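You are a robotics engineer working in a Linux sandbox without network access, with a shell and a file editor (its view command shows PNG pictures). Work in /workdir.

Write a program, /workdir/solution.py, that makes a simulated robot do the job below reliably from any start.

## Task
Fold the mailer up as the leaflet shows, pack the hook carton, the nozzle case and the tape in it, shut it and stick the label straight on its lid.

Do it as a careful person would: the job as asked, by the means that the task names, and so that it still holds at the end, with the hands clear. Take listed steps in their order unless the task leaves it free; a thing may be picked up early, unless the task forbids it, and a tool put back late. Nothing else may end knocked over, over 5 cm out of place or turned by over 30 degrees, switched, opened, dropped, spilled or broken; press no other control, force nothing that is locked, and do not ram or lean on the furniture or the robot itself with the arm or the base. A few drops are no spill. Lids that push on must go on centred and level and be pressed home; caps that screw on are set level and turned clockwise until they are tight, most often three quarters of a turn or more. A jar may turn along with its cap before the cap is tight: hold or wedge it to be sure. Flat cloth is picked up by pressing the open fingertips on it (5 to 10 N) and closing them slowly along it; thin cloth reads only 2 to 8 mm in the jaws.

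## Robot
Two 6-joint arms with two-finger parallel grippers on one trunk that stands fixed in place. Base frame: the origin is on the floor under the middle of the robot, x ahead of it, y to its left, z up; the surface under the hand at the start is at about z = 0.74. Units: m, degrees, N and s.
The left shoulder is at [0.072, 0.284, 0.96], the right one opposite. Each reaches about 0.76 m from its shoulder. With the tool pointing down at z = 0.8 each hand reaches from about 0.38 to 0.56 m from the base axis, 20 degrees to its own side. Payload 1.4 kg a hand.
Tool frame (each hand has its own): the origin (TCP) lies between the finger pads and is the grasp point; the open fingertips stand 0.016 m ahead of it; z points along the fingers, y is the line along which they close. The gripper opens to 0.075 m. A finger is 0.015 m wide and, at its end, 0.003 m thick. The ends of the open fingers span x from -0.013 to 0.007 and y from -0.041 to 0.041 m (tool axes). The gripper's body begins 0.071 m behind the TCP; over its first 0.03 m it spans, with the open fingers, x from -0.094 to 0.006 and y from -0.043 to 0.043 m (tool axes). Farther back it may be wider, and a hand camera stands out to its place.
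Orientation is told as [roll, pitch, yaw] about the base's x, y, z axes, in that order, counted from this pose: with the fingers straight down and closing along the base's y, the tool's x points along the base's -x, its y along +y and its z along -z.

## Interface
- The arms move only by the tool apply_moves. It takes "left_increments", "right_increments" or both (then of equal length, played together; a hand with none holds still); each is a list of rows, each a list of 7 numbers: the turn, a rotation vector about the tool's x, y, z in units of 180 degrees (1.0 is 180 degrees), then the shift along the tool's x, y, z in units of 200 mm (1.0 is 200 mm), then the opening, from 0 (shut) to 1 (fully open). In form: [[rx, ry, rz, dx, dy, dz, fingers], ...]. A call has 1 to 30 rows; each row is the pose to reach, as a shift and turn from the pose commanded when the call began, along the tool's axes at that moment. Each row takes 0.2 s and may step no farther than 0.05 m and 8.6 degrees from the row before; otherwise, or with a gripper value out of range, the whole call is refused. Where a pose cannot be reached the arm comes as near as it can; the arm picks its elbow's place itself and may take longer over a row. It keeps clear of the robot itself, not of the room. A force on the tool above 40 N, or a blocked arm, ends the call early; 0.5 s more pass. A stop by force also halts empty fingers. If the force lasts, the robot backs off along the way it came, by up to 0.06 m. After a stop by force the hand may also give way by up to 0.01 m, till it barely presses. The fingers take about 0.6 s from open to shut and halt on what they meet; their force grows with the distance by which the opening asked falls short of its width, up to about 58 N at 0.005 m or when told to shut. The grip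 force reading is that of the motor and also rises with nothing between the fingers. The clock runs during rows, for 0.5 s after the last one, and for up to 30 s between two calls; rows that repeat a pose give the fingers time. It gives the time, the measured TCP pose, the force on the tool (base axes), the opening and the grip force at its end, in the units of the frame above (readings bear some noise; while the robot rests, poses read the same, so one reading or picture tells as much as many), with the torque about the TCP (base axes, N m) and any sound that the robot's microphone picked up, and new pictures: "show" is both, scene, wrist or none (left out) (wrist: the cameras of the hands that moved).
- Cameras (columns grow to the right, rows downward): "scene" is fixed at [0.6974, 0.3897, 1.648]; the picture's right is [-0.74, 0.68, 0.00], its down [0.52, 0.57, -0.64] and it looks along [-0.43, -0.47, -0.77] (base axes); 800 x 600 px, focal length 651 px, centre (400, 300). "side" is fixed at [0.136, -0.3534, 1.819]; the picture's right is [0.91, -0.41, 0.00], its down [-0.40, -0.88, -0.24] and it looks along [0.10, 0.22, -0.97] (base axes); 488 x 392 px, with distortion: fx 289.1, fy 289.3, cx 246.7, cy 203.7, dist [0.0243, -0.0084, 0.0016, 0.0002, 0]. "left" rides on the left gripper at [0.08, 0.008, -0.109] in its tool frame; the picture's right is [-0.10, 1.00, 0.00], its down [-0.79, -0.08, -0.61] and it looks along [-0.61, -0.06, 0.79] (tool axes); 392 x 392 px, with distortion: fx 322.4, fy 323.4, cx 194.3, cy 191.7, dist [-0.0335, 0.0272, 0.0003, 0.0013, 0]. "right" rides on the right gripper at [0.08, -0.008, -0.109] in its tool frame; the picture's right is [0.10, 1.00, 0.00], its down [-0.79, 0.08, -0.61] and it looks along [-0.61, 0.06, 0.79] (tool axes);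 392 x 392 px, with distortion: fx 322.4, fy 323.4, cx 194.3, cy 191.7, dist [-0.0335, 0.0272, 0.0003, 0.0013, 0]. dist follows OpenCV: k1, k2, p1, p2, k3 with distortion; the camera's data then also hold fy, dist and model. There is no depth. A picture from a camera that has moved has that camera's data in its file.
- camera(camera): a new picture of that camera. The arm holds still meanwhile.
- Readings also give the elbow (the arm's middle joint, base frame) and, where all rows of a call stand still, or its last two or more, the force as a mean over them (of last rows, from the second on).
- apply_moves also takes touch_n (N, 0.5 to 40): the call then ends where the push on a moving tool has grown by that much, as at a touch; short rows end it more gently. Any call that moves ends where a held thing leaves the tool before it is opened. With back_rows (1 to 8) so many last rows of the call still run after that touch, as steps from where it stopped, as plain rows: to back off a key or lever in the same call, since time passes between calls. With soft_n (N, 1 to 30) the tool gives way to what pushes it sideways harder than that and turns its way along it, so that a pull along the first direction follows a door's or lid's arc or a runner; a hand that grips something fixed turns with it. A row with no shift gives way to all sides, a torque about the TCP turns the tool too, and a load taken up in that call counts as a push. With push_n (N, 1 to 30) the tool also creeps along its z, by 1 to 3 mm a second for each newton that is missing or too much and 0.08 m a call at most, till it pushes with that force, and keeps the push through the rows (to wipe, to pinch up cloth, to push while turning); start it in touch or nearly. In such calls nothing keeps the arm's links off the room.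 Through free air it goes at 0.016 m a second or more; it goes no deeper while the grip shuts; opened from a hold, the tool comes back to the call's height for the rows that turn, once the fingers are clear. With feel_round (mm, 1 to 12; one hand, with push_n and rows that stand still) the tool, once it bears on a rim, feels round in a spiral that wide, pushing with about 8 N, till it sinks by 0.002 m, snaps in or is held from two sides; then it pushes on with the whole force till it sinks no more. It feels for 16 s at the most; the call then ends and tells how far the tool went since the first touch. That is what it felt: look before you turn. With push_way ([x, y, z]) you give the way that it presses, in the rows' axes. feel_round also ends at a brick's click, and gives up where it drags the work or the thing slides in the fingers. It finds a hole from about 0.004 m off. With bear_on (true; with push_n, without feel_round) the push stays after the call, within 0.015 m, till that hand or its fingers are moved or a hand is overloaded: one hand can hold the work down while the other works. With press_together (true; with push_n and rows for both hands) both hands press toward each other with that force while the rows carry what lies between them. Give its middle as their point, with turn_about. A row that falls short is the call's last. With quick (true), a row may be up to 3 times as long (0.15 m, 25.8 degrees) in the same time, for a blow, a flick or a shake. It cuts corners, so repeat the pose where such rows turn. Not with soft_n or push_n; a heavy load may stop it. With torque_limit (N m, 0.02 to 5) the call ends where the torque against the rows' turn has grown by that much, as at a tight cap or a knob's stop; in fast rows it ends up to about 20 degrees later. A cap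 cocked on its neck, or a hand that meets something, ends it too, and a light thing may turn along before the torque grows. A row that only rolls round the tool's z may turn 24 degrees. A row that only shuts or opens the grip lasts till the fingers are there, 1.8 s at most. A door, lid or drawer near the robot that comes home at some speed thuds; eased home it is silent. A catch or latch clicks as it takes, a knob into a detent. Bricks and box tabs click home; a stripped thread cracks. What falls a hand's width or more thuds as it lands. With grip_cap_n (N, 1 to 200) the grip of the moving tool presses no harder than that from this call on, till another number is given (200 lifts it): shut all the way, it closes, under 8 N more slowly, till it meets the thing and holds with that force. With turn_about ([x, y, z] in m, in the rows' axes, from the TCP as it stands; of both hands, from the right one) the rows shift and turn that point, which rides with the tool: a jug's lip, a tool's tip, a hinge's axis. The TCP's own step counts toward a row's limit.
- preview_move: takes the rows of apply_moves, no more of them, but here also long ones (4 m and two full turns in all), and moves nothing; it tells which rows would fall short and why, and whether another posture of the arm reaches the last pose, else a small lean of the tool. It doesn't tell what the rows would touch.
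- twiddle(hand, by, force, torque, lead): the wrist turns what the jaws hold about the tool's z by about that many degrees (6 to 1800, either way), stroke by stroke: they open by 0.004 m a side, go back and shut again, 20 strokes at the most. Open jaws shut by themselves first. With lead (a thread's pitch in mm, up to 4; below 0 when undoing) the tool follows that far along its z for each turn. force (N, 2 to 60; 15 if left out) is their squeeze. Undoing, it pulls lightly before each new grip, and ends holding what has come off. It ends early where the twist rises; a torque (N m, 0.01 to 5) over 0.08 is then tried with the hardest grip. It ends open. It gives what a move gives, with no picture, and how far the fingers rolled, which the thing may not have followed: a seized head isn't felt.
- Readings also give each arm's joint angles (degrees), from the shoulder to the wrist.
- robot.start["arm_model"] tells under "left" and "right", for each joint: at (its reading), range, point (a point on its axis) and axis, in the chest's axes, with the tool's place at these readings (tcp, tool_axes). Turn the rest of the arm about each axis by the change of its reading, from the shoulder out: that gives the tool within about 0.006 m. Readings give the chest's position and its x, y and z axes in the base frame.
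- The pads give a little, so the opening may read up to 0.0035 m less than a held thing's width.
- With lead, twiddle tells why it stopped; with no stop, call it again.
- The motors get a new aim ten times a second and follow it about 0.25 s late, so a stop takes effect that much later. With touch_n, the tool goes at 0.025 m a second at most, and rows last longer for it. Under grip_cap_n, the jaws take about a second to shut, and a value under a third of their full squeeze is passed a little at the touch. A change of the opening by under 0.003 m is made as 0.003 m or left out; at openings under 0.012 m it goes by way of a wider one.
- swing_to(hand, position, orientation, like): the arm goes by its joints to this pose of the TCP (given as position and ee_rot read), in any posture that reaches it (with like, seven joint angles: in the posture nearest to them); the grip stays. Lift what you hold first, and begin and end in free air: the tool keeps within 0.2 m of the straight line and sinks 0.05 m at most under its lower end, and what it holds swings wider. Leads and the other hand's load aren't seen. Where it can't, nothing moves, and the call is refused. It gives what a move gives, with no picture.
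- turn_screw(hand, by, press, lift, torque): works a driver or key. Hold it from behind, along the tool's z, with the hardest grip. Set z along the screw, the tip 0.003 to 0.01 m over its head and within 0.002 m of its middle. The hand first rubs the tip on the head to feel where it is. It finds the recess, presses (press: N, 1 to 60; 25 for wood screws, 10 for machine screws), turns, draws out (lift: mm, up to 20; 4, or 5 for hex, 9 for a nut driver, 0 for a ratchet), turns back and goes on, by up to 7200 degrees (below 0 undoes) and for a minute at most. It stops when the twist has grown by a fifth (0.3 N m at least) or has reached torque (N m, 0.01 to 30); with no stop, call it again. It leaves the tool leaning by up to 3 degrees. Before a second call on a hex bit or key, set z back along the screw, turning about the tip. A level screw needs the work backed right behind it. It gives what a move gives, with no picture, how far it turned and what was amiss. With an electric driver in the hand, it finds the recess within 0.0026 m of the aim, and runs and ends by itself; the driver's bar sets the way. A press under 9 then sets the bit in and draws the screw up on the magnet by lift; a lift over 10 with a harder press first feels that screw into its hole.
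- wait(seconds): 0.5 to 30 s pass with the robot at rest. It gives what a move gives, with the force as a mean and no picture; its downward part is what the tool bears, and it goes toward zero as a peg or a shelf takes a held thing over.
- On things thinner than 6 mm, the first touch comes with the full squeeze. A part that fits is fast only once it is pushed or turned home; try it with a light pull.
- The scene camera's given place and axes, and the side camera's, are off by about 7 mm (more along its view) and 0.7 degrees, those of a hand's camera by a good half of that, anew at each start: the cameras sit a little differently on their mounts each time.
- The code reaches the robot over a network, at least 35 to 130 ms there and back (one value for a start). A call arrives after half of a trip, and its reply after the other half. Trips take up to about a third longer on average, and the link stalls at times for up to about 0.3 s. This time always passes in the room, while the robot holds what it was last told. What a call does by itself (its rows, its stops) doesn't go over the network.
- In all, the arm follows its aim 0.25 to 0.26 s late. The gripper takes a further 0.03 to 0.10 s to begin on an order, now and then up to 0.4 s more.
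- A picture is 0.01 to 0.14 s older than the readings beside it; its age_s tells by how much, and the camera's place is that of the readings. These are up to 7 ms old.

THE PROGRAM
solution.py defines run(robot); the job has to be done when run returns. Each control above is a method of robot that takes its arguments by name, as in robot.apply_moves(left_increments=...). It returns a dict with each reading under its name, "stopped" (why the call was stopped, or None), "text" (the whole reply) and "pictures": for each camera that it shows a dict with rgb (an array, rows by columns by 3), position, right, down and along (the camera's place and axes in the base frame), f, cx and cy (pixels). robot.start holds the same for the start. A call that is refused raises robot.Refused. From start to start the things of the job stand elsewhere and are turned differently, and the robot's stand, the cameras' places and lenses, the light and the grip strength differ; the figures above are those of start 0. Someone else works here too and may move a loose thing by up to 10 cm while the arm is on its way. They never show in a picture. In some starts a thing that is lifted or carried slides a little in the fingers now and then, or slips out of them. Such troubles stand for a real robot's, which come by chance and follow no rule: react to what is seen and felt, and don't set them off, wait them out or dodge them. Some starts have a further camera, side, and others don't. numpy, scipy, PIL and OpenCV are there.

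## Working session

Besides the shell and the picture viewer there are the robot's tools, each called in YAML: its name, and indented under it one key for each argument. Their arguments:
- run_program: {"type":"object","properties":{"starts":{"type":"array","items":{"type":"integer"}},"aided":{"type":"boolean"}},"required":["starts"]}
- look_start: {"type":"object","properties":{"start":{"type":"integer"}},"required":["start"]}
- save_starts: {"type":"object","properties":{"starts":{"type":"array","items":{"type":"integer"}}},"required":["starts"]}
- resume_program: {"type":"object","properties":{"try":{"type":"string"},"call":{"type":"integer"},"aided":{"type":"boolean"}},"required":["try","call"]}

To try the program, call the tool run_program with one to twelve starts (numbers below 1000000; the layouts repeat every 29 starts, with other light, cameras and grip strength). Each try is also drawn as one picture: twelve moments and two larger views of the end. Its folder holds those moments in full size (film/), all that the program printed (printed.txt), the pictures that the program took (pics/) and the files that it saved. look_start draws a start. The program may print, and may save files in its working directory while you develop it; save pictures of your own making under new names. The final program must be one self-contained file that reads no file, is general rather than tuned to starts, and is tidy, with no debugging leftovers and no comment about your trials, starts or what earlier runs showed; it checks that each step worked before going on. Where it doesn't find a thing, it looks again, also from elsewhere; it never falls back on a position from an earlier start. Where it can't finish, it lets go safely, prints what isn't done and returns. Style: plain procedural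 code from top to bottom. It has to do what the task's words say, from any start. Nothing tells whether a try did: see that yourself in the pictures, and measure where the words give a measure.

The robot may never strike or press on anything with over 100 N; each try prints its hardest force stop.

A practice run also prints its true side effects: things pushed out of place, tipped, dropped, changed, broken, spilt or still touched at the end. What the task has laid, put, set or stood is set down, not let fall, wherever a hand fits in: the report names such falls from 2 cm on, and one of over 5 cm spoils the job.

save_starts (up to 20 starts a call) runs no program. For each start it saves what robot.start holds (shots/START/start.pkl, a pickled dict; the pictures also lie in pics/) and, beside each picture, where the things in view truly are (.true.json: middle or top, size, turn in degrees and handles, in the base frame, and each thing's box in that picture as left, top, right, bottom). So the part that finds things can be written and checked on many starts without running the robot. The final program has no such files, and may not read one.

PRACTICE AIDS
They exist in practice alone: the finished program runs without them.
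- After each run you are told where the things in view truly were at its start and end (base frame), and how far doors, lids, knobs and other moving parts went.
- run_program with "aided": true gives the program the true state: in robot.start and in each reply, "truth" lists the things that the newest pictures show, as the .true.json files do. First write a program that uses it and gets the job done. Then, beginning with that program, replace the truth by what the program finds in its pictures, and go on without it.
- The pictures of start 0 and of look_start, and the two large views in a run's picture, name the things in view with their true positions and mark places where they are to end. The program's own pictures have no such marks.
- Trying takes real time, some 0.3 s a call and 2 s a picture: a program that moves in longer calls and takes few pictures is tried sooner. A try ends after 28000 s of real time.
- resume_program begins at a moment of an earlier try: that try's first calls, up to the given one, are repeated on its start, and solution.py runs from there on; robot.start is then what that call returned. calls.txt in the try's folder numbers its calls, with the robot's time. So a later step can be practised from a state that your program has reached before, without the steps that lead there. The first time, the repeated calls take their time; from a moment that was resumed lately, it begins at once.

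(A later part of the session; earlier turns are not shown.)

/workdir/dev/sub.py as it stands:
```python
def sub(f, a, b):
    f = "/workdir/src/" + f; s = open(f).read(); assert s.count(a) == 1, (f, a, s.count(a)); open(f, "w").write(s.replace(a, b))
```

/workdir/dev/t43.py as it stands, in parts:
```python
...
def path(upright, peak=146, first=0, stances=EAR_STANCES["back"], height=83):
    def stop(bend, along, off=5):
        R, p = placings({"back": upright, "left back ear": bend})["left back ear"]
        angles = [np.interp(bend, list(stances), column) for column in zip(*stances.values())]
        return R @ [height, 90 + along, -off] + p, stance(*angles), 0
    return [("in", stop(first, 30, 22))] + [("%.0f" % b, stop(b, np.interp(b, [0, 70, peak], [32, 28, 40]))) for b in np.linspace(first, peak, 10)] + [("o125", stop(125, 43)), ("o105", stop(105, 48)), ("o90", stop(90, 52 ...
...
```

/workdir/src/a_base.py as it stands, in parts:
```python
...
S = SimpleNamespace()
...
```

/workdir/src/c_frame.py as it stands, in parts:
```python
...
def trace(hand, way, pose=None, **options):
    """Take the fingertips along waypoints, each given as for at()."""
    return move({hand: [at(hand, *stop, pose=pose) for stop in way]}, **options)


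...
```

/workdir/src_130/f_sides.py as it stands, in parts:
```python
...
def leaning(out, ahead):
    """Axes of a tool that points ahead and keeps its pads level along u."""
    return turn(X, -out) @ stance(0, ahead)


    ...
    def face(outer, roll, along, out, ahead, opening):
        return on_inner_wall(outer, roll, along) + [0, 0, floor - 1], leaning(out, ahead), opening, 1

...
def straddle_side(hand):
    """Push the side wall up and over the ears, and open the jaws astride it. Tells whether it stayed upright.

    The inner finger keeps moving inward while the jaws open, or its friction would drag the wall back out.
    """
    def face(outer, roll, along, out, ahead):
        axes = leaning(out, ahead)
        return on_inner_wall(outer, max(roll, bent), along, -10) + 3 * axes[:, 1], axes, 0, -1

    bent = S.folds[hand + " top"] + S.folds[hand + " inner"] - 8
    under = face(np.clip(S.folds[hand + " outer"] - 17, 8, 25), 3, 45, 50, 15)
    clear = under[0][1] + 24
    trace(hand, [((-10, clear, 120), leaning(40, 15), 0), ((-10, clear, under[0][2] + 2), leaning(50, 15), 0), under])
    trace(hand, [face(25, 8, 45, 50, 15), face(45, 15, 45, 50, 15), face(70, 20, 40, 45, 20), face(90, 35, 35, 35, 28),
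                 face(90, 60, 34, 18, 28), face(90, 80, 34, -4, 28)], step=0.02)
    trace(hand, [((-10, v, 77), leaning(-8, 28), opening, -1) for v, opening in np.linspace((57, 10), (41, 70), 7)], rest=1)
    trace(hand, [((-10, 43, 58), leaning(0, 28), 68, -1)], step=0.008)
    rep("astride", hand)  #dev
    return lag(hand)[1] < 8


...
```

```bash
cd /workdir && cp -r src src_138 && python3 - <<'EOF'
import sys; sys.path.insert(0,'dev')
from sub import sub
sub('f_sides.py', 'under = face(np.clip(S.folds[hand + " outer"] - 17, 8, 25), 3, 45, 50, 15)', 'under = face(np.clip(S.folds[hand + " outer"] - 17, 8, 25), 3, 45, 40, 15)')
sub('f_sides.py', 'trace(hand, [((-10, clear, 120), leaning(40, 15), 0), ((-10, clear, under[0][2] + 2), leaning(50, 15), 0), under])', 'trace(hand, [((-10, clear, 120), leaning(35, 15), 0), ((-10, clear, under[0][2] + 2), leaning(35, 15), 0), under])')
EOF
cat src/b_cam.py src/d_model.py src/d_see.py
```

```text
# ---------------------------------------------------------------- cameras

Camera = namedtuple("Camera", "p R focal centre dist")
View = namedtuple("View", "name camera rgb hands")


def camera_of(picture):
    axes = Rotation.from_matrix(np.column_stack([picture[k] for k in ("right", "down", "along")])).as_matrix()
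    return Camera(np.array(picture["position"], float), axes,
                  np.array([picture["f"], picture.get("fy", picture["f"])]),
                  np.array([picture["cx"], picture["cy"]]), np.array(picture.get("dist", np.zeros(5)), float))


def nudged(camera, change):
    """The camera shifted (mm) and turned (degrees) along its parent's axes."""
    return camera._replace(p=camera.p + change[:3] / 1000, R=turn(change[3:], 1) @ camera.R)


def hand_camera(hand, read, errors=None):
    e = S.errors[hand] if errors is None else errors
    p, R = true_pose(hand, *read, e)
    mount = nudged(S.mount[hand], e[11:])
    return mount._replace(p=p + R @ mount.p, R=R @ mount.R)


def project(camera, points):
    """Pixels of points; those behind the camera or far outside its view land off the picture."""
    local = (points - camera.p) @ camera.R
    depth = np.maximum(local[..., 2], 1e-3)
    x, y = np.clip(local[..., 0] / depth, -1.5, 1.5), np.clip(local[..., 1] / depth, -1.5, 1.5)
    k1, k2, p1, p2, k3 = camera.dist
    r2 = x * x + y * y
    gain = 1 + r2 * (k1 + r2 * (k2 + r2 * k3))
    bent = np.stack([x * gain + 2 * p1 * x * y + p2 * (r2 + 2 * x * x),
                     y * gain + p1 * (r2 + 2 * y * y) + 2 * p2 * x * y], -1)
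    return bent * camera.focal + camera.centre


def look(name):
    rgb = S.robot.camera(camera=name)["pictures"][name]["rgb"]
    camera = hand_camera(name, reading(name)) if name in HANDS else S.fixed[name]
    return View(name, camera, rgb, {hand: (*where(hand), S.last[hand + "_opening"]) for hand in HANDS})


def top_view(view, centre, z, half, cell):
    """The picture laid onto a level plane: rows run along x, columns along y. Also where it has data."""
    steps = np.arange(-round(half / cell), round(half / cell) + 1) * cell
    x, y = np.meshgrid(centre[0] + steps, centre[1] + steps, indexing="ij")
    pixels = project(view.camera, np.stack([x, y, np.full_like(x, z)], -1)).astype(np.float32)
    seen = ((pixels >= 0) & (pixels <= np.array(view.rgb.shape[1::-1]) - 1)).all(-1)
    return cv2.remap(view.rgb, pixels[..., 0], pixels[..., 1], cv2.INTER_LINEAR).astype(np.float32), seen


# ---------------------------------------------------------------- the flat blank

BOARD = 0.003
# Left half of the blank's outline (u, v in mm), in runs that have card on their right.
OUTLINE = [
    [(-118.5, 11), (-118.5, 89)],
    [(-116.5, 91), (-114.8, 115.3), (-100.6, 139.5), (-60, 139.5)],
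    [(-55.1, 143), (-55.1, 158)],
    [(-51.2, 160), (-47.8, 227.3), (-42, 227.3)],
    [(-14, 227.3), (14, 227.3)],
    [(42, 227.3), (47.8, 227.3), (51.2, 160)],
    [(55.1, 158), (55.1, 143)],
    [(60, 139.5), (100.6, 139.5), (114.8, 115.3), (115.7, 104)],
    [(127.4, 102.8), (135.4, 113.6), (148.6, 126.4), (165.3, 138), (196.8, 138), (216.5, 84)],
    [(226, 77.5), (263, 77.5), (272.6, 74.4), (279.5, 67.4), (282.8, 58), (282.8, 0)]]
SLOTS = [[(17, 84.5), (39, 84.5)], [(39, 89), (17, 89)], [(-39, 84.5), (-17, 84.5)], [(-17, 89), (-39, 89)]]


def frame_of(pose):
    """Origin and axes of the mailer from its x, y and yaw."""
    return np.array([pose[0], pose[1], TABLE]), turn(Z, pose[2])


def outline_points(pose):
    """Points along the flat blank's upper edge, and the way out of the card at each."""
    points, normals = [], []
    for line in OUTLINE + SLOTS:
        for a, b in zip(np.array(line[:-1], float), np.array(line[1:], float)):
            length, along = np.linalg.norm(b - a), unit(b - a)
            count = max(1, int((length - 3) / 4))
            for distance in 1.5 + (length - 3) * (np.arange(count) + 0.5) / count:
                for mirror in ([1, 1, 1], [1, -1, 1]):
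                    points.append(np.r_[(a + distance * along) / 1000, BOARD] * mirror)
                    normals.append(np.r_[-along[1], along[0], 0] * mirror)
    origin, axes = frame_of(pose)
    return np.array(points) @ axes.T + origin, np.array(normals) @ axes.T


def find_blank(views):
    """Rough x, y and yaw of the blank, by sliding its shape over the card-coloured part of the table."""
    cell, half, centre = 0.005, 0.7, (0.4, 0.0)
    votes = 0
    for view in views:
        rgb, seen = top_view(view, centre, TABLE, half, cell)
        warmth, bright = np.log((rgb[..., 0] + 5) / (rgb[..., 2] + 5)), rgb.mean(-1)
        lit = seen & (bright > 70)
        warmth -= np.percentile(warmth[lit], 25)
        votes = votes + (lit & (warmth > 0.25) & (warmth < 0.9)) * 1.0 - (lit & (warmth < 0.18) & (bright < 215))
    side = np.array([corner for line in OUTLINE for corner in line]) / 1000
    shape = np.vstack([side, side[::-1] * [1, -1]])
    best = (-np.inf, None)
    for yaw in range(-60, 61, 2):
        inside = np.zeros((131, 131), np.uint8)
        cv2.fillPoly(inside, [np.int32((shape @ turn(Z, yaw)[:2, :2].T / cell + 65)[:, ::-1] * 16)], 1, shift=4)
        rim = cv2.dilate(inside, np.ones((11, 11), np.uint8)) - inside
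        score = cv2.filter2D(np.float32(votes), -1, np.float32(inside) - 1.5 * rim, borderType=cv2.BORDER_CONSTANT)
        row, column = np.unravel_index(score.argmax(), score.shape)
        if score.max() / inside.sum() > best[0]:
            best = (score.max() / inside.sum(), np.r_[centre + np.array([row, column]) * cell - half, yaw])
    return best


def fit_outline(view, pose, reach=40):
    """The camera's true place that puts the blank's outline on its edges in the picture.

    Gives the camera, the covariance of its place (mm, degrees) and how many edge points agree.
    """
    smooth = cv2.GaussianBlur(np.float32(view.rgb), (0, 0), 0.7)
    warmth, bright = smooth[..., 0] - smooth[..., 2], smooth.mean(-1)
    points, normals = outline_points(pose)
    change = np.zeros(6)
    for span in [r for r in (40, 25, 15, 8, 5, 3, 3) if r <= reach]:
        camera = nudged(view.camera, change)
        pixels = project(camera, points)
        along = project(camera, points + 0.001 * np.cross(normals, Z)) - pixels
        out = np.c_[-along[:, 1], along[:, 0]] / (np.linalg.norm(along, axis=1, keepdims=True) + 1e-9)
        out *= np.sign(((project(camera, points + 0.001 * normals) - pixels) * out).sum(1, keepdims=True))
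        offsets = np.arange(-span - 3, span + 3.01, 0.5)
        line = (pixels[:, None] + offsets[:, None] * out[:, None])[..., ::-1].transpose(2, 0, 1)
        warm, light = (map_coordinates(layer, line, order=1, cval=np.nan) for layer in (warmth, bright))
        drop = np.nan_to_num((warm[:, 4:-8] - warm[:, 8:-4]) * (light[:, 12:] > 70) * (light[:, :-12] > 90))
        shift, strength = peak(drop, offsets[6:-6])
        found = strength > 15
        if found.sum() < 20:
            return view.camera, None, 0
        edge = (pixels + shift[:, None] * out)[found]

        def misses(x):
            return ((project(nudged(view.camera, x), points[found]) - edge) * out[found]).sum(1)

        prior = np.diag([1 / 20 ** 2] * 3 + [1 / 6 ** 2] * 3) * max(1, span / 3) ** 3
        change, covariance = robust_steps(misses, change, prior, max(0.5, span / 5))
    return nudged(view.camera, change), covariance, int((np.abs(misses(change)) < 0.7).sum())


def peak(profiles, offsets):
    """Place and height of each row's highest value; no height where that lies at an end."""
    rows, top = np.arange(len(profiles)), profiles.argmax(1)
    inner = np.clip(top, 1, profiles.shape[1] - 2)
    before, height, after = (profiles[rows, inner + k] for k in (-1, 0, 1))
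    fraction = np.clip(0.5 * (before - after) / np.minimum(before + after - 2 * height, -1e-6), -1, 1)
    return offsets[inner] + fraction * (offsets[1] - offsets[0]), height * (top == inner)


def robust_steps(misses, x, prior, scale, count=4):
    """Gauss-Newton steps that give little weight to misses far over the scale."""
    for _ in range(count):
        miss = misses(x)
        slopes = np.column_stack([(misses(x + 0.01 * e) - miss) / 0.01 for e in np.eye(len(x))])
        weight = 1 / (1 + (miss / scale) ** 2)
        normal = slopes.T @ (weight[:, None] * slopes) + prior
        x = x - np.linalg.solve(normal, slopes.T @ (weight * miss) + prior @ x)
    return x, np.linalg.inv(normal)


# ---------------------------------------------------------------- calibration

FINGERTIPS = np.array([[0.006, -0.039, 0.016], [0.006, 0.039, 0.016]])
ERROR_SIZES = np.array([2] * 6 + [6] * 3 + [0.7] * 2 + [4] * 3 + [0.7] * 3, float)


def fingertip_pixels(hand, views):
    """The ends of the open fingers: they stay dark while the background changes."""
    lightest = np.sort([np.float32(view.rgb).mean(-1) for view in views], 0)[-len(views) // 3]
    tips = []
    for guess in project(S.mount[hand], FINGERTIPS):
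        left, top = np.int32(guess) - 40
        patch = cv2.resize(lightest[top:top + 85, left:left + 80], None, fx=4, fy=4, interpolation=cv2.INTER_CUBIC)
        dark = patch < (np.percentile(patch, 3) + np.median(patch[:100])) / 2
        _, labels, boxes, _ = cv2.connectedComponentsWithStats(np.uint8(dark))
        finger = 1 + boxes[1:, cv2.CC_STAT_AREA].argmax()
        end = boxes[finger, cv2.CC_STAT_TOP]
        tips.append([left + (np.where(labels[end + 8] == finger)[0].mean() + 0.5) / 4 - 0.5, top + end / 4 - 0.5])
    return np.array(tips)


def viewing_poses(hand, pose):
    """Tool poses of many kinds from which the hand's camera sees much of the blank."""
    s, (origin, axes) = SIGN[hand], frame_of(pose)
    poses = []
    for u, v, yaw, ahead, inward in [
            (50, 70, -15, 0, 0), (60, 30, 20, -25, 0), (30, 60, 45, 15, 10), (80, 60, 60, -10, 30), (20, 20, 85, 0, 0),
            (40, 60, 90, 30, -5), (60, 90, 115, -10, -10), (70, 20, 110, 10, 35), (40, 100, 55, 5, -20)]:
        R = axes @ turn(Y, -ahead) @ turn(X, -s * inward) @ turn(Z, -s * yaw) @ DOWN
        target = origin + axes @ [u / 1000, s * v / 1000, 0]
        toward_shoulder = unit([0.06, 0.3 * s, TABLE] - target)
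        sight = R @ [-0.5, 0, 0.866]
        for retreat in np.arange(0, 0.16, 0.02):
            camera = target + retreat * toward_shoulder + sight * 0.25 / sight[2]
            p = camera - R @ S.mount[hand].p
            if room(hand, p, R) > 5 and camera[0] > 0.2 and p[2] > TABLE + 0.09:
                poses.append((p, R))
                break
    return poses


def survey(hand, pose):
    """Look at the blank from all round; for each view the reading and the camera's place in the mailer's frame."""
    origin, axes = frame_of(pose)
    views, sightings = [], []
    for p, R in viewing_poses(hand, pose):
        go(hand, p, R, JAW, step=0.045, rest=1)
        views.append(look(hand))
        camera, covariance, count = fit_outline(views[-1], pose)
        if count >= 50:
            spread = np.kron(np.eye(2), axes)
            covariance = spread.T @ covariance @ spread * 0.3 + np.diag([1.0] * 3 + [0.04] * 3)
            sightings.append((reading(hand), axes.T @ (camera.p - origin), axes.T @ camera.R,
                              np.linalg.cholesky(np.linalg.inv(covariance)).T))
    go(hand, *park_pose(hand), step=0.045)
    return sightings, fingertip_pixels(hand, views)


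def calibrate(pose, surveys):
    """Set both arms' errors from their surveys, and give the mailer's pose in the frame that they then share."""
    def misses(x):
        origin, axes = frame_of(pose + x[:3] * [0.001, 0.001, 1])
        parts = [x[:3] / [15, 15, 2]]
        for hand, errors in zip(HANDS, x[3:].reshape(2, -1)):
            sightings, tips = surveys[hand]
            parts += [errors / ERROR_SIZES, (project(nudged(S.mount[hand], errors[11:]), FINGERTIPS) - tips).ravel() / 0.5]
            for read, p, R, weight in sightings:
                camera = hand_camera(hand, read, errors)
                parts.append(weight @ np.r_[(axes.T @ (camera.p - origin) - p) * 1000, turn_of(axes.T @ camera.R @ R.T)])
        return np.concatenate(parts)

    fit = least_squares(misses, np.zeros(37), loss="soft_l1", f_scale=2.0, diff_step=None, max_nfev=25)
    S.errors = dict(zip(HANDS, fit.x[3:].reshape(2, -1)))
    return pose + fit.x[:3] * [0.001, 0.001, 1]


# ---------------------------------------------------------------- the mailer as hinged panels

def both_sides(half):
    return half + [(u, -v) for u, v in half[::-1]]


# Each panel: the one it hangs on, the way from its crease to its end, how far out that crease lies, and its
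# outline in the flat blank (mm). Side panels are given for the left and mirrored.
MIDDLE_PANELS = {
    "front": ("base", (-1, 0), 54, both_sides([(-54, 90), (-118.5, 90), (-118.5, 10), (-113, 8.5), (-109.5, 4)])),
    "back": ("base", (1, 0), 54, both_sides([(54, 90), (118.5, 90)])),
    "lid": ("back", (1, 0), 118.5, both_sides([(118.5, 82.5), (223, 82.5)])),
    "flap": ("lid", (1, 0), 223, both_sides([(223, 77.5), (263, 77.5), (272.6, 74.4), (279.5, 67.4), (282.8, 58)]))}
SIDE_PANELS = {
    "front ear": ("front", 90, [(-116.5, 90), (-114.8, 115.3), (-100.6, 139.5), (-60, 139.5), (-56, 90)]),
    "back ear": ("back", 90, [(56, 90), (60, 139.5), (100.6, 139.5), (114.8, 115.3), (116.5, 90)]),
    "wing": ("lid", 82.5, [(120, 82.5), (127.4, 102.8), (135.4, 113.6), (148.6, 126.4), (165.3, 138), (196.8, 138),
                           (217, 82.5)]),
    "outer": ("base", 93.3, [(-55.1, 93.3), (-55.1, 158.4), (55.1, 158.4), (55.1, 93.3)]),
    "top": ("outer", 158.4, [(-51.2, 158.4), (-51.2, 165.1), (51.2, 165.1), (51.2, 158.4)]),
    "inner": ("top", 165.1, [(-51, 165.1), (-47.8, 227.3), (47.8, 227.3), (51, 165.1)])}
PANELS = {"base": (None, None, 0, both_sides([(-54, 93.3), (54, 93.3)])), **MIDDLE_PANELS}
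for _hand in HANDS:
    for _name, (_parent, _crease, _outline) in SIDE_PANELS.items():
        PANELS[_hand + " " + _name] = (_parent if _parent in PANELS else _hand + " " + _parent, (0, SIGN[_hand]),
                                       _crease, [(u, v * SIGN[_hand]) for u, v in _outline[::SIGN[_hand]]])


def placings(folds):
    """For each panel the turn and shift (mm) that take it from the flat blank to its place in the mailer's frame."""
    placed = {"base": (np.eye(3), np.zeros(3))}
    for name, (parent, way, crease, _) in list(PANELS.items())[1:]:
        R, p = placed[parent]
        hinge = np.array([way[0] * crease, way[1] * crease, 1.5])
        fold = turn([way[1], -way[0], 0], folds.get(name, 0))
        placed[name] = R @ fold, p + R @ (hinge - fold @ hinge)
    return placed


def grip(panel, folds, uv, slant, opening=0.0):
    """Stop that pinches a left panel at a point of the flat blank.

    Seen on the flat blank, the hand comes from the left, or by the slant from the lid's side.
    """
    R, p = placings(folds)[panel]
    back = R @ [np.sin(np.radians(slant)), np.cos(np.radians(slant)), 0]
    return R @ np.r_[uv, 1.5] + p, np.column_stack([np.cross(R[:, 2], back), -R[:, 2], -back]), opening


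# ---------------------------------------------------------------- seeing the mailer

HINGES = list(PANELS)[1:]
Edges = namedtuple("Edges", "panel flat pixels out free weight")


def panel_tables():
    """A map of the flat blank that tells the panel at each mm, and points along all panels' outlines."""
    flat, marks = np.full((440, 500), -1, np.int8), []
    for index, (*_, outline) in enumerate(PANELS.values()):
        corners = np.array(outline, float)
        cv2.fillPoly(flat, [np.int32((corners + [130, 250])[:, ::-1] * 16)], index, shift=4)
        sense = np.sign(cv2.contourArea(np.float32(corners), oriented=True))
        for a, b in zip(corners, np.roll(corners, -1, 0)):
            count, along = int(np.linalg.norm(b - a) / 5), unit(b - a)
            marks += [(index, *(a + (b - a) * (k + 0.5) / count), 1.5, sense * along[1], -sense * along[0], 0)
                      for k in range(count)]
    marks = np.array(marks)
    return flat, np.int32(marks[:, 0]), marks[:, 1:4], marks[:, 4:]


FLAT_MAP, MARK_PANEL, MARK_AT, MARK_OUT = panel_tables()


def panels_at(state):
    """Turn and shift (mm) of each panel, from the mailer's x, y, z, roll, pitch and yaw and its folds."""
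    axes = turn(Z, state[5]) @ turn([state[3], state[4], 0], 1)
    R, p = map(np.array, zip(*placings(dict(zip(HINGES, state[6:]))).values()))
    return axes @ R, p @ axes.T + state[:3] + [0, 0, TABLE * 1000]


def first_hit(panels, eye, targets):
    """For the ray to each target: how far before it the first panel lies (mm), and the target's height over that."""
    R, p = panels
    start, end = np.einsum("pi,pij->pj", eye - p, R)[:, None], (targets - p[:, None]) @ R
    part = (1.5 - start[..., 2]) / (end[..., 2] - start[..., 2] + 1e-9)
    u, v = (np.clip(start[..., k] + part * (end[..., k] - start[..., k]) + shift + 0.5, 0, size - 1).astype(int)
            for k, shift, size in zip((0, 1), (130, 250), FLAT_MAP.shape))
    part = np.where((FLAT_MAP[u, v] == np.arange(len(R))[:, None]) & (part > 0), part, np.inf)
    height = np.abs(end[part.argmin(0), np.arange(len(targets)), 2] - 1.5)
    return (1 - part.min(0)) * np.linalg.norm(targets - eye, axis=1), height


def block(xs, ys, zs):
    return np.array([(x, y, z) for x in xs for y in ys for z in zs]) / 1000


def robot_mask(view):
    """Where in the picture the arms may hide something."""
    mask = np.zeros(view.rgb.shape[:2], np.uint8)
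    for hand, (p, R, opening) in view.hands.items():
        half = opening * 500
        parts = [np.vstack([block((-8, 8), (s * half - s, s * (half + 4)), [17]),
                            block((-38, 8), (s * half - s, s * (half + 13)), [-16]),
                            block((-64, 8), (s * half - s, s * (half + 25)), [-45, -70])]) for s in (1, -1)]
        parts.append(block((-96, 10), (-52, 52), (-105, -60)))
        if hand != view.name:
            parts += [block((-75, -13), (-31, 31), (-205, -100)), block((-10, 98), (-18, 18), (-135, -102))]
            chain = arm_chain(hand, joints(hand, p, R))[0]
            for centre in np.vstack([np.linspace(a, b, 6) for a, b in zip(chain, chain[1:])]):
                depth = (centre - view.camera.p) @ view.camera.R[:, 2]
                if depth > 0.08 and view.name not in HANDS:
                    cv2.circle(mask, np.int32(project(view.camera, centre)).tolist(), int(0.048 * view.camera.focal[0] / depth), 1, -1)
        for part in parts:
            points = part @ R.T + p
            points = points[(points - view.camera.p) @ view.camera.R[:, 2] > 0.01]
            if len(points) > 2:
                cv2.fillConvexPoly(mask, cv2.convexHull(np.int32(project(view.camera, points))), 1)
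    return cv2.dilate(mask, np.ones((7, 7) if view.name in HANDS else (5, 5), np.uint8)) > 0


def layers(view):
    """The picture's warmth and brightness, blank where the arms are."""
    smooth = cv2.GaussianBlur(np.float32(view.rgb), (0, 0), 0.7)
    smooth[robot_mask(view)] = np.nan
    return np.dstack([smooth[..., 0] - smooth[..., 2], smooth.mean(-1)])


def card_colour(warm, light):
    return np.clip((warm / (light + 10) - 0.22) / 0.15, 0, 1)


def seen_edges(camera, panels, marks):
    """Those marks that lie on an outline of the card as this camera sees it."""
    panel, eye = MARK_PANEL[marks], camera.p * 1000
    R, p = panels[0][panel], panels[1][panel]
    points, outward = np.einsum("nij,nj->ni", R, MARK_AT[marks]) + p, np.einsum("nij,nj->ni", R, MARK_OUT[marks])
    rays, along = points - eye, np.cross(outward, R[:, :, 2])
    face = -np.sign((outward * rays).sum(1) * (R[:, :, 2] * rays).sum(1))[:, None]
    points += 1.5 * face * R[:, :, 2]
    aside = np.cross(along, rays)
    aside *= np.sign((aside * (outward + face * R[:, :, 2])).sum(1, keepdims=True)) / np.linalg.norm(aside, axis=1)[:, None]
    wide = 1 + 2 * np.linalg.norm(rays, axis=1, keepdims=True) / camera.focal[0]
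    before, height = first_hit(panels, eye, np.vstack([points - aside, points + 2.5 * aside, points - wide * aside]))
    (inside, outside, farther), (own, gap, _) = before.reshape(3, -1), height.reshape(3, -1)
    free = np.isinf(outside)
    pixels = project(camera, points / 1000)
    step = project(camera, (points + along) / 1000) - pixels
    length = np.linalg.norm(step, axis=1) + 1e-9
    out = np.c_[-step[:, 1], step[:, 0]] / length[:, None]
    out *= np.sign(((project(camera, (points + aside) / 1000) - pixels) * out).sum(1, keepdims=True))
    keep = ((inside < 0) | (own < 2.6)) & (free | (outside < 0) & (gap > 5))
    keep &= np.isfinite(farther) & (rays @ camera.R[:, 2] > 40)
    edges = Edges(panel, MARK_AT[marks] + 1.5 * face * Z, pixels, out, free, np.minimum(1, length * 1.5))
    return Edges(*(field[keep] for field in edges))


def find_edges(picture, edges, span):
    """Search across each edge for so many pixels: where the card ends, and how clearly (0 to 1; nan where hidden)."""
    if not len(edges.pixels):
        return np.zeros(0), np.zeros(0)
    offsets, along = np.arange(-span - 3, span + 3.01, 0.5), edges.out[:, ::-1] * [-1, 1]
    line = edges.pixels[:, None] + offsets[:, None] * edges.out[:, None]
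    warm, light = np.mean([cv2.remap(picture, np.float32(line + k * along[:, None]), None, cv2.INTER_LINEAR,
                                     borderValue=(np.nan,) * 4) for k in (-1.5, 0, 1.5)], 0).transpose(2, 0, 1)
    card = card_colour(warm, light)
    ending = (warm[:, 4:-8] - warm[:, 8:-4]) / (0.14 * light[:, :-12] + 5) * card[:, :-12] * (1 - 0.7 * card[:, 12:])
    shading = np.abs(np.log((light[:, 4:-8] + 10) / (light[:, 8:-4] + 10))) / 0.1 * card[:, :-12] * card[:, 12:]
    response = np.maximum(ending, np.tanh(shading / 1.5) * np.where(edges.free, 0.6, 1)[:, None])
    hidden = np.isnan(response[:, len(offsets) // 2 - 6])
    shift, strength = peak(np.nan_to_num(response) * (1 - 0.2 * (offsets[6:-6] / span) ** 2), offsets[6:-6])
    return shift, np.where(hidden, np.nan, np.clip(strength, 0, 1))


def agreement(cameras, pictures, state, marks, span=2):
    """How many of the marks' edges the pictures show, less a share of those that they ought to show."""
    panels, total = panels_at(state), 0
    for camera, picture in zip(cameras, pictures):
        edges = seen_edges(camera, panels, marks)
        total += np.nansum(edges.weight * (find_edges(picture, edges, span)[1] - np.where(edges.free, 0.45, 0.35)))
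    return total


def fit_mailer(views, guess, doubt):
    """The mailer's state that puts its edges on those in the pictures, from a guess and its doubt.

    Each camera may be a little off. Gives the state and the share of its outline that was found.
    """
    pictures, count, marks = [layers(view) for view in views], len(guess), np.arange(len(MARK_AT))
    sizes = np.concatenate([doubt] + [[2] * 3 + [0.5] * 3 if view.name in HANDS else [1] * 3 + [0.03] * 3 for view in views])
    x = np.zeros(len(sizes))

    def cameras(x):
        return [nudged(view.camera, change) for view, change in zip(views, x[count:].reshape(-1, 6))]

    def settle(x, reach):
        panels, matches, shares = panels_at(guess + x[:count]), [], np.zeros(2)
        for camera, picture in zip(cameras(x), pictures):
            edges = seen_edges(camera, panels, marks)
            scale = camera.focal[0] / max(200, np.linalg.norm(panels[1][0] - camera.p * 1000))
            span = max(2, round(reach * scale))
            shift, strength = find_edges(picture, edges, span)
            use = (strength > 0.4) & (edges.free | (reach < 7))
            noise = np.hypot(0.4, np.where(edges.free, 0.5, 1.2) * scale) + (span - 2) / 4
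            matches.append((edges.panel[use], edges.flat[use], (edges.pixels + shift[:, None] * edges.out)[use],
                            (edges.out * (np.sqrt(strength * edges.weight) / noise)[:, None])[use]))
            shares += (edges.free & use).sum(), (edges.free & ~np.isnan(strength)).sum()

        def misses(x):
            R, p = panels_at(guess + x[:count])
            return np.concatenate([
                ((project(camera, (np.einsum("nij,nj->ni", R[panel], flat) + p[panel]) / 1000) - found) * out).sum(1)
                for camera, (panel, flat, found, out) in zip(cameras(x), matches)])

        return robust_steps(misses, x, np.diag(4 / sizes ** 2), 1.0, 2)[0], shares[0] / max(shares[1], 40)

    def scan(x, hinge):
        index, below = 6 + HINGES.index(hinge), {hinge}
        for name, (parent, *_) in PANELS.items():
            below |= {name} if parent in below else set()
        moved = marks[np.isin(MARK_PANEL, [list(PANELS).index(name) for name in below])]
        changes = np.r_[-108:-20:4, -20:20:1 if hinge in ("back", "lid") else 2, 20:109:4]
        changes = changes[np.abs(guess[index] + changes - 45) < 75]
        moved, views_now, trial = moved[::1 + len(moved) // 150], cameras(x), np.tile(x, (len(changes), 1))
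        trial[:, index] = changes
        merit = [agreement(views_now, pictures, guess + row[:count], moved) for row in trial]
        return trial[np.argmax(merit - 12 * changes ** 2 / (changes ** 2 + 400))]

    for reach in (24, 16, 10, 6, 4):
        x, share = settle(x, reach)
    for hinge in HINGES:
        if doubt[6 + HINGES.index(hinge)] > 4:
            x = scan(x, hinge)
    for reach in (5, 3, 2, 2):
        x, share = settle(x, reach)
    return guess + x[:count], share


def search_mailer(views, state):
    """The state shifted and turned to where most of the mailer lies on card in the pictures."""
    R, p = (part[MARK_PANEL] for part in panels_at(state))
    origin = np.r_[state[:2], 0]
    points = (np.einsum("nij,nj->ni", R, MARK_AT - 5 * MARK_OUT) + p - origin)[::5]
    shifts = np.array([(x, y, 0) for x in range(-128, 129, 8) for y in range(-128, 129, 8)])
    cards, best = [np.nan_to_num(card_colour(*layers(view).transpose(2, 0, 1)), nan=0.5) for view in views], (0, state)
    for yaw in range(-40, 41, 5):
        moved = (points @ turn(Z, yaw).T + shifts[:, None] + origin) / 1000
        score = sum(cv2.remap(card, np.float32(project(view.camera, moved)), None, cv2.INTER_NEAREST, borderValue=0.5).mean(1)
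                    for view, card in zip(views, cards))
        if score.max() > best[0]:
            best = score.max(), state + np.r_[shifts[score.argmax()], 0, 0, yaw, np.zeros(len(HINGES))]
    return best[1]


VIEWPOINTS = {"side": ((-30, 165, 140), stance(-60, 5, 22), 75), "front": ((-70, 72, 160), stance(0, 28, 0), 75),
              "above": ((-25, 45, 150), stance(-90, 5, 8), 75), "lid": ((0, 85, 150), stance(-90, 5, -8), 75)}


def locate(*hands, worked=(), viewpoint="side"):
    """Bring these hands' cameras to the mailer and measure its pose and folds. Gives the views by name.

    Worked holds the folds that were just made, with the angles that they should have.
    """
    S.folds.update(worked)
    doubt = np.r_[10, 10, 0.7, 1, 1, 4, [0.1 if hinge in S.locked else 8 if hinge in worked else
                                         3 if abs(S.folds[hinge]) > 4 else 1 for hinge in HINGES]]
    for _ in range(3):
        if hands:
            travel({hand: at(hand, *VIEWPOINTS[viewpoint]) for hand in hands})
        views = [look(name) for name in (*S.fixed, *HANDS)]
        guess = np.r_[S.pose[:2] * 1000, 0, 0, 0, S.pose[2], [S.folds[hinge] for hinge in HINGES]]
        state, share = fit_mailer(views, guess, doubt)
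        if share < 0.75:
            print("wide search, share %.2f" % share)  #dev
            wide = fit_mailer(views, search_mailer(views, guess), np.where(doubt == 3, 8, doubt))
            state, share = max((state, share), wide, key=lambda fit: fit[1])
        S.share, S.state = share, state  #dev
        if share > 0.55:
            S.pose, S.folds = np.r_[state[:2] / 1000, state[5]], dict(zip(HINGES, state[6:]))
            if np.linalg.norm(state[:2] - guess[:2]) < 45:
                return {view.name: view for view in views}
    raise Failed("the mailer is not seen as it should be")
```

```bash
cd /workdir && cat src/d_spot.py src/e_walls.py src/g_pack.py
```

```text
# ---------------------------------------------------------------- seeing the other things

def patch(u0, u1, v0, v1):
    return np.array([(u0, v0), (u1, v0), (u1, v1), (u0, v1)], float)


def disc(radius):
    return radius * np.array([turn(Z, angle)[:2, 0] for angle in range(0, 360, 15)])


FEEDER = 75  # height of the label on it, mm
LABEL = patch(-45.5, 45.5, -50, 50)
# For each thing the height of its top (mm), the yaws to try, and for each shade the patches that it covers or shuns.
LOOKS = {
    "label": (FEEDER, range(-60, 61, 3), {"white": [(LABEL * 1.25, -1), (LABEL, 1)],
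                                          "dark": [(patch(-15, 95, -58, 58), 1), (LABEL, 0)]}),
    "hook carton": (20, range(0, 360, 5), {"green": [(patch(-44, 44, 3, 30), -0.5), (patch(-37.5, 37.5, 8, 24), 1)],
                                           "white": [(patch(-37.5, 37.5, -24, 8), 1)]}),
    "nozzle case": (20, range(0, 180, 5), {"blue": [(patch(-31, 31, -20, 20), 1), (patch(-25, 25, -14, 14), -1)],
                                           "white": [(patch(-25, 25, -14, 14), 1)]}),
    "tape": (20, [0], {"yellow": [(disc(40), -0.3), (disc(24.5), 1), (disc(15), -1)]})}
# The arm's heading inward and the hand's yaw and lean for looking round; each view has a part behind the fingers.
LOOK_ROUND = [(-15, 0, 25), (-15, 0, 0), (15, 0, 15), (45, 0, 0), (0, -90, 0), (-30, -90, 25), (-30, -60, 15),
              (-30, -90, 0), (-30, 60, 0)]


def shades(rgb, seen):
    """How far each spot of a top view has each shade, from 0 to 1."""
    (r, g, b), least = rgb.transpose(2, 0, 1), rgb.min(-1)
    ramps = {"green": 7 * (g - np.maximum(r, b)) / (g + 20) - 0.4,
             "blue": 7 * (b - r) / (b + 20) - 1.7,
             "yellow": np.minimum(8 * (np.minimum(r, g) - b) / (g + 20) - 3, g / 60 - 1.2),
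             "white": 2 * least / (np.percentile(least[seen], 99.8) + 1) - 0.8,
             "dark": 4 - 5 * rgb.mean(-1) / (np.percentile(rgb[seen], 60) + 1)}
    return {shade: np.float32(np.clip(ramp, 0, 1) * seen) for shade, ramp in ramps.items()}


def spot(view, name, centre, half, cell):
    """Slide a thing's stencils over a top view. Gives how well they fit at best (0 to 1), and its x, y and yaw there."""
    height, yaws, stencils = LOOKS[name]
    masked = np.dstack([view.rgb, np.uint8(~robot_mask(view)) * 255])
    top, _ = top_view(view._replace(rgb=masked), centre, TABLE + height / 1000, half, cell)
    seen, best = top[..., 3] > 250, (0, None)
    if seen.sum() < 100:
        return best
    shade = shades(top[..., :3], seen)
    for yaw in yaws:
        score = 1
        for colour, patches in stencils.items():
            middle = int(max(np.linalg.norm(outline, axis=1).max() for outline, _ in patches) / 1000 / cell) + 2
            stencil = np.zeros((8 * middle + 4,) * 2, np.float32)
            for outline, weight in patches:
                corners = (outline @ turn(Z, yaw)[:2, :2].T / 1000 / cell + middle) * 4 + 1.5
                cv2.fillPoly(stencil, [np.int32(corners[:, ::-1] * 16)], weight, shift=4)
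            stencil = cv2.resize(stencil, None, fx=0.25, fy=0.25, interpolation=cv2.INTER_AREA)
            cover = cv2.filter2D(shade[colour], -1, stencil / stencil[stencil > 0].sum(), borderType=cv2.BORDER_CONSTANT)
            score = score * np.maximum(cover, 0) ** (1 / len(stencils))
        if score.max() > best[0]:
            index = np.array(np.unravel_index(score.argmax(), score.shape))
            best = (score.max(), np.r_[centre[:2] + (index - len(score) // 2) * cell, yaw])
    return best


def search(name, views=None):
    """Rough x, y and yaw of a thing, from the fixed cameras or else from a hand that looks round."""
    hand, cell, enough = ("left", 0.005, 0.65) if name == "label" else ("right", 0.003, 0.5)
    s = SIGN[hand]
    for sight in [None] + LOOK_ROUND:
        if sight:
            R = turn(Z, -s * sight[0])
            travel({hand: ([0.06, 0.3 * s, 1.0] + 0.25 * R[:, 0], R @ stance(s * sight[1], sight[2]), JAW)})
            views = [look(camera) for camera in (hand, *S.fixed)]
        views = views or [look(camera) for camera in S.fixed]
        score, pose = max((spot(view, name, np.array([0.58, 0.27 * s]), 0.42, cell) for view in views),
                          key=lambda found: found[0])
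        print("search", name, "%.2f" % score)  #dev
        if score > enough:
            if sight:
                park(hand)
            return pose
    raise Failed("the %s is not found" % name)


def fit_label(view, pose, height, held=False):
    """Put the label's edges on those in the picture; of a held label, which slopes, only its far part.

    Gives its x, y and yaw, the height of its far edge (mm) and the share of the edges that was found.
    """
    marks = np.array([(u, 50 * s, 0, 0, s, 0) for u in np.arange(-9 if held else -42, 44, 3) for s in (1, -1)] +
                     [(u, v, 0, np.sign(u), 0, 0) for u in (-45.5, 45.5)[held:] for v in range(-46, 47, 3)])
    white = cv2.GaussianBlur(np.float32(view.rgb).min(-1), (0, 0), 0.7)
    white[robot_mask(view)] = np.nan
    guess, x = np.r_[pose[:2] * 1000, height + TABLE * 1000, pose[2]], np.zeros(5)

    def pixels(x, out, aside=0):
        points = marks[:, None, :3] + out[..., None] * marks[:, None, 3:] + aside * np.cross(marks[:, None, 3:], Z)
        points[..., 2] = held * (10 + x[4]) * (45.5 - points[..., 0]) / 100
        return project(view.camera, (points @ turn(Z, guess[3] + x[3]).T + guess[:3] + x[:3]) / 1000)

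    for span in (30, 16, 8, 4, 3)[not held:]:
        offsets = np.arange(-span - 1, span + 6.01, 0.5)
        line = cv2.remap(white, np.float32(pixels(x, offsets)), None, cv2.INTER_LINEAR, borderValue=np.nan)
        drop = np.nan_to_num(line[:, :-14] - np.max([line[:, 4:-10], line[:, 9:-5], line[:, 14:]], 0))
        shift, strength = peak(drop / np.nanmax(np.append(line, 1)), offsets[2:-12])
        use = strength > 0.15
        if use.sum() < 15:
            return pose, height, 0
        found = pixels(x, shift[:, None])
        along = pixels(x, shift[:, None], 1) - found
        across = along[..., ::-1] * [1, -1] / np.linalg.norm(along, axis=-1, keepdims=True)

        def misses(x):
            return ((pixels(x, np.zeros(1)) - found) * across).sum((1, 2))[use]

        firm = 0.002 * span ** 2
        x = robust_steps(misses, x, np.diag([0.002, 0.002, firm * (1 + 20 * held), 0.01, firm / 2]), span / 4)[0]
    state = guess + x[:4]
    S.slope = x[4]  #dev
    return np.r_[state[:2] / 1000, state[3]], state[2] - TABLE * 1000, (np.abs(misses(x)) < 1).sum() / len(marks)


# ---------------------------------------------------------------- front and back wall

def ear_grip(wall, angle, bend, slant, opening=0.0, back=0.0):
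    """Stop that pinches the ear of the front or back wall, the hand slanting toward the wall's upper edge."""
    s = 1 if wall == "back" else -1
    uv = np.array([92 * s, 113]) + back * turn(Z, -s * slant)[:2, 1]
    return grip("left %s ear" % wall, {wall: angle, "left %s ear" % wall: bend}, uv, s * slant, opening)


def carry(hand, way, **options):
    """Go through (mailer's pose, stop) pairs, taking the mailer along."""
    waypoints = []
    for pose, stop in way:
        S.pose = np.array(pose, float)
        waypoints.append(at(hand, *stop))
    move({hand: waypoints}, **options)


def pinches_card(hand):
    return 0.0008 < S.last[hand + "_opening"] < 0.014


def take_ear(wall, slant):
    """Pry the right ear of a flat wall off the table and pinch it."""
    u, ear = 78 if wall == "back" else -78, "right %s ear" % wall
    pin = stance(-90, 5 if wall == "back" else 15, 20)
    point, axes, _ = ear_grip(wall, 0, 45, slant)
    locate("left")
    hold("left", u, 55, pin)
    locate("right")
    for _ in range(3):
        if S.folds[ear] < 14:
            lift_edge("right", u, 139.5, 49.5)
        trace("right", [(point + [0, 55, 35], axes, 34)])
        low = feel_table("right", (point + [0, 52, 0], axes, 34)) + 5
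        higher = max(low, polar(S.folds[ear], 49.5)[1] - point[2])
        print("ear floor %.1f" % (low - 5))  #dev
        trace("right", [(point + [0, 52, higher + 2], axes, 34)])
        if trace("right", [(point + [0, 26, higher], axes, 34), (point + [0, 0, max(low, 3)], axes, 34)], step=0.013):
            trace("right", [(point + [0, 0, max(low - 3, 0)], axes, 0)], rest=3)
            rep("ear", "right")  #dev
            if pinches_card("right"):
                trace("left", [((u, 55, 70), pin)])
                return park("left")
        trace("right", [(point + [0, 12, low + 3], axes, 34), (point + [0, 52, low + 8], axes, 34), (point + [0, 55, 45], axes, 34)])
        locate("right", worked={ear: 22})
    raise Failed("the %s wall's ear is not caught" % wall)


def raise_back_wall(y):
    """Carry the blank by the ear to where the hand has room, take a new grip and fold the wall well over."""
    trace("right", [ear_grip("back", angle, 50, 0) for angle in (0, 15, 30, 42, 54)], step=0.015)
    carry("right", [((0.35, y, -15), ear_grip("back", 54, 50, 0))], step=0.015)
    pause(2)
    trace("right", [ear_grip("back", 40, 45, 0), ear_grip("back", 26, 34, 0)], step=0.015)
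    trace("right", [ear_grip("back", 26, 34, 0, 20)], rest=2)
    locate("left", worked={"back": 23, "right back ear": 28})
    park("left")
    trace("right", [ear_grip("back", 24, 40, 40, 20)])
    trace("right", [ear_grip("back", 24, 40, 40)], rest=3)
    rep("ear", "right")  #dev
    way = [((x, y, yaw), ear_grip("back", angle, bend, 40)) for angle, bend, x, yaw in [
        (40, 48, 0.35, -12), (60, 40, 0.36, -8), (80, 20, 0.38, -4), (100, 0, 0.39, 0), (120, -8, 0.39, 0),
        (135, -12, 0.39, 0), (143, -13, 0.39, 0)]]
    carry("right", way, step=0.015)
    pause(3)
    carry("right", way[:2:-1] + [((max(0.43, S.edge + 0.105), y, 13 + 50 * y), ear_grip("back", 86, 10, 40))], step=0.015)
    trace("right", [ear_grip("back", 86, 10, 40, 25)], rest=3)
    trace("right", [ear_grip("back", 86, 10, 40, 25, 55)])
    trace("right", [((-5, 195, 115), stance(-20, 12, 18), 55)])
    locate("right", worked={"back": 77, "right back ear": 3, "right wing": -10})
    if S.folds["back"] < 60:
        raise Failed("the back wall does not stand")


def raise_front_wall(y):
    """Fold the front wall over by its ear, stand it upright and hand it to the left hand."""
    way = [((x, y, yaw + 50 * y), ear_grip("front", angle, bend, 45)) for angle, bend, x, yaw in [
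        (30, 45, 0.43, 14), (60, 30, 0.41, 14), (80, 15, 0.39, 14), (100, 3, 0.37, 14), (120, -6, 0.35, 18)]]
    carry("right", way, step=0.015)
    pause(5)
    carry("right", [way[-2], ((S.home, y, 0), ear_grip("front", 92, 15, 45))], step=0.015)
    locate("left", worked={"front": 90, "right front ear": 10, "back": 72})
    if S.folds["front"] < 55:
        raise Failed("the front wall does not stand")
    take_front_wall("left")
    let_go("right", 25, 55)
    trace("right", [((-60, 190, 130), stance(0, 3, 25), 25)])


def raise_walls():
    take_ear("back", 0)
    y = free_y("walls", [(0.35, -15), (0.43, 14), (0.35, 18)], -0.11, 0.09)
    raise_back_wall(y)
    take_ear("front", 45)
    raise_front_wall(y)


# ---------------------------------------------------------------- packing

# Length and width of each thing, and how far to the right of the mailer's middle it goes (mm).
GOODS = {"hook carton": (75, 48, -49), "nozzle case": (62, 40, 0), "tape": (49, 49, 52)}
BESIDE = (-40, 215, 125)  # where the hand passes the standing lid on its way between tray and mailer
Grasp = namedtuple("Grasp", "p R lean by_ends width over")


def heading_of(place):
    return np.degrees(np.arctan2(place[1] + 0.3, place[0] - 0.06))


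def choose_grasp(name, place):
    """A way to take a thing at this x, y and yaw by two sides, and the place from which the hand then sees it.

    The hand leans as it has to under the standing lid; the less it leans, the nearer to its end it takes the thing.
    Where need be it comes a little askew, and the jaws turn the thing straight. The last resort is an upright hand.
    """
    yaws = [heading_of(place) + k for k in (0, 20, -20, 40, -40, 65, -65, 90, -90)] if name == "tape" else [place[2], place[2] + 180]
    choices = []
    for skews, leans in (((0,), (32, 36, 40, 28, 24)), ((12, -12, 22, -22), (32, 40, 48, 24)),
                         ((0, 12, -12, 22, -22), (18, 12)), ((0, -12, 12), (0,))):
        choices += [(yaw, skew, lean, False) for skew in skews for lean in leans for yaw in yaws]
        if name == "nozzle case" and skews == (0,):
            choices += [(yaw + 90, 0, lean, True) for lean in (32, 36, 40, 24, 16) for yaw in yaws]
    grasps = []
    for yaw, skew, lean, by_ends in choices:
        R, ahead = turn(Z, yaw + skew) @ stance(0, lean), min(2, 1.3 * lean - 39) - 0.4 * (GOODS[name][0] - 62)
        ahead = 4 if name == "tape" or by_ends or not lean else ahead
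        tip = np.r_[place[:2], TABLE + 0.011] + ahead / 1000 * turn(Z, yaw)[:, 0]
        for sight in (turn(Z, yaw + skew) @ stance(0, angle) for angle in (lean, lean / 2, 0)):
            grasps.append(Grasp(tip - R @ TIP, R, lean, by_ends, GOODS[name][0 if by_ends else 1], (tip - 0.115 * sight[:, 2], sight)))
    return within_reach("right", [([(grasp.p, grasp.R), grasp.over], grasp) for grasp in grasps], name)


def holds(width):
    return abs(S.last["right_opening"] * 1000 - width + 1) < 6


def pick(name):
    """Find a thing, take it gently by two sides and lift it. Gives the grasp, or None if it was missed.

    A thing that only an upright hand reaches is just turned across the arm's way, for the next attempt.
    """
    place = search(name)
    for _ in range(4):
        grasp = choose_grasp(name, place)
        travel({"right": (*grasp.over, JAW)})
        before, (score, place) = place, spot(look("right"), name, place, 0.13, 0.001)
        print("close look %.2f" % score, None if place is None else (place - before) * [1000, 1000, 1])  #dev
        if score < 0.35:
            park("right")
            place = search(name)
        elif np.linalg.norm((place - before)[:2]) < 0.015:
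            break
    else:
        raise Failed("the %s is not seen well enough" % name)
    grasp = choose_grasp(name, place)
    judge(name, place)  #dev
    p, R, opening = grasp.p, grasp.R, min(JAW, grasp.width / 1000 + 0.027)
    travel({"right": (*grasp.over, JAW)})
    go("right", p + Z * 0.025, R, opening, step=0.025)
    go("right", p, R, step=0.008)
    go("right", p, R, 0, rest=6, grip_cap_n=12)
    rep("gripped %d %s" % (grasp.lean, grasp.by_ends), "right")  #dev
    if not grasp.lean:
        R = turn(Z, heading_of(place) - 55) @ DOWN
        go("right", p + Z * 0.002, R)
    elif holds(grasp.width):
        go("right", p + Z * 0.04, R, step=0.015)
        go("right", *grasp.over)
        return grasp if holds(grasp.width) else None
    go("right", *aim("right"), opening, rest=2)
    go("right", p + Z * 0.1, R)
    return None


def set_down(u, v, axes, opening):
    """Lower the held thing the last bit, let go and take the hand out.

    The fingertips stay level with the neighbours' tops; lower down they would shove those under the lid's wing.
    """
    trace("right", [((u, v, 18), axes)], step=0.005)
    rep("down", "right")  #dev
    trace("right", [((u, v, 18), axes, opening)], rest=2)
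    trace("right", [((u, v, 32), axes, opening)], step=0.008)
    trace("right", [((u - 3, v * 0.7, 60), axes, opening), ((u - 15, v * 0.6, 115), axes, opening)])


def put_in(name, grasp):
    """Take the held thing to its place in the mailer; beside a wall the hand leans away from it. False if it is lost."""
    length, _, v = GOODS[name]
    axes = stance(-90, 0, grasp.lean) if grasp.by_ends else leaning(-v / 4.7, grasp.lean)
    u = 0 if grasp.by_ends else min(46 - length / 2, 1.3 * grasp.lean - 35)
    travel({"right": at("right", BESIDE, axes)})
    trace("right", [((u - 15, v * 0.6, 110), axes)])
    if not holds(grasp.width):
        return False
    trace("right", [((u, v * 0.7, 60), axes), ((u, v, 28), axes)], step=0.015)
    held = holds(grasp.width)
    set_down(u, v, axes, grasp.width + 4)
    return held


def put_right(name, u, v, yaw):
    """Take a thing that has dropped into the mailer by its sides again, and move it to its place."""
    _, width, goal = GOODS[name]
    tip, slope = np.clip(u, -7, 10), np.tan(np.radians(yaw))
    v, opening = v + (tip - u) * slope, min(75, width * np.hypot(1, slope) + 16 * abs(slope) + 12)
    v = np.clip(v, opening / 2 - 80, 80 - opening / 2)
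    axes = leaning(-v / 4.7, 32)
    travel({"right": at("right", (tip - 12, v * 0.6, 115), axes, opening)})
    trace("right", [((tip, v * 0.7, 60), axes, opening), ((tip, v, 36), axes, opening)], step=0.015)
    trace("right", [((tip, v, 15), axes, opening)], step=0.005)
    rep("beside", "right")  #dev
    if tip_height("right") < 21:
        trace("right", [((tip, v, 13), axes)], rest=6, grip_cap_n=12)
    rep("regripped", "right")  #dev
    if holds(width):
        end, upright = min(tip + 7 - u, 16), leaning(-goal / 4.7, 32)
        trace("right", [((tip, v, 20), axes), ((end, goal, 24), upright)], step=0.01)
        return set_down(end, goal, upright, width + 5)
    trace("right", [((tip, v, 15), axes, opening)], rest=2)
    trace("right", [((tip, v, 36), axes, opening), ((tip, v * 0.7, 60), axes, opening), ((tip - 12, v * 0.6, 115), axes, opening)])


def seen_inside(name):
    """A thing's u, v (mm) and yaw in the mailer, mirrored as for the right hand; None if it is not in it."""
    views = locate("right", viewpoint="above")
    score, place = max((spot(view, name, S.pose, 0.11, 0.002) for view in views.values()), key=lambda found: found[0])
    print("packed", name, "%.2f" % score, None if place is None else local(np.r_[place[:2], TABLE])[:2])  #dev
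    show_items()  #dev
    if score < 0.2:
        return None
    u, v = (place - S.pose)[:2] @ turn(Z, S.pose[2])[:2, :2] * [1000, -1000]
    yaw = 0 if name == "tape" else (S.pose[2] - place[2] + 90) % 180 - 90
    return (u, v, yaw) if abs(u) < 38 and abs(v) < 70 else None


def in_the_way(name, u, v, yaw):
    """Whether a thing would hinder the flap, a wing or the next thing, and lies so that it can be taken again."""
    length, _, goal = GOODS[name]
    return abs(yaw) < 40 and (u - length / 2 < -45 or abs(v) > 57 or name != "tape" and abs(v - goal) > 11)


def pack_thing(name):
    """Tells whether it got in."""
    grasp = pick(name)
    if not grasp:
        return False
    brought = put_in(name, grasp)
    place = seen_inside(name)
    for _ in range(2):
        if place and in_the_way(name, *place):
            put_right(name, *place)
            place = seen_inside(name)
    return brought or place is not None


def pack():
    for name in GOODS:
        for _ in range(5):
            packed = pack_thing(name)
            park("right")
            if packed:
                break
        else:
            raise Failed("the %s does not get into the mailer" % name)
```

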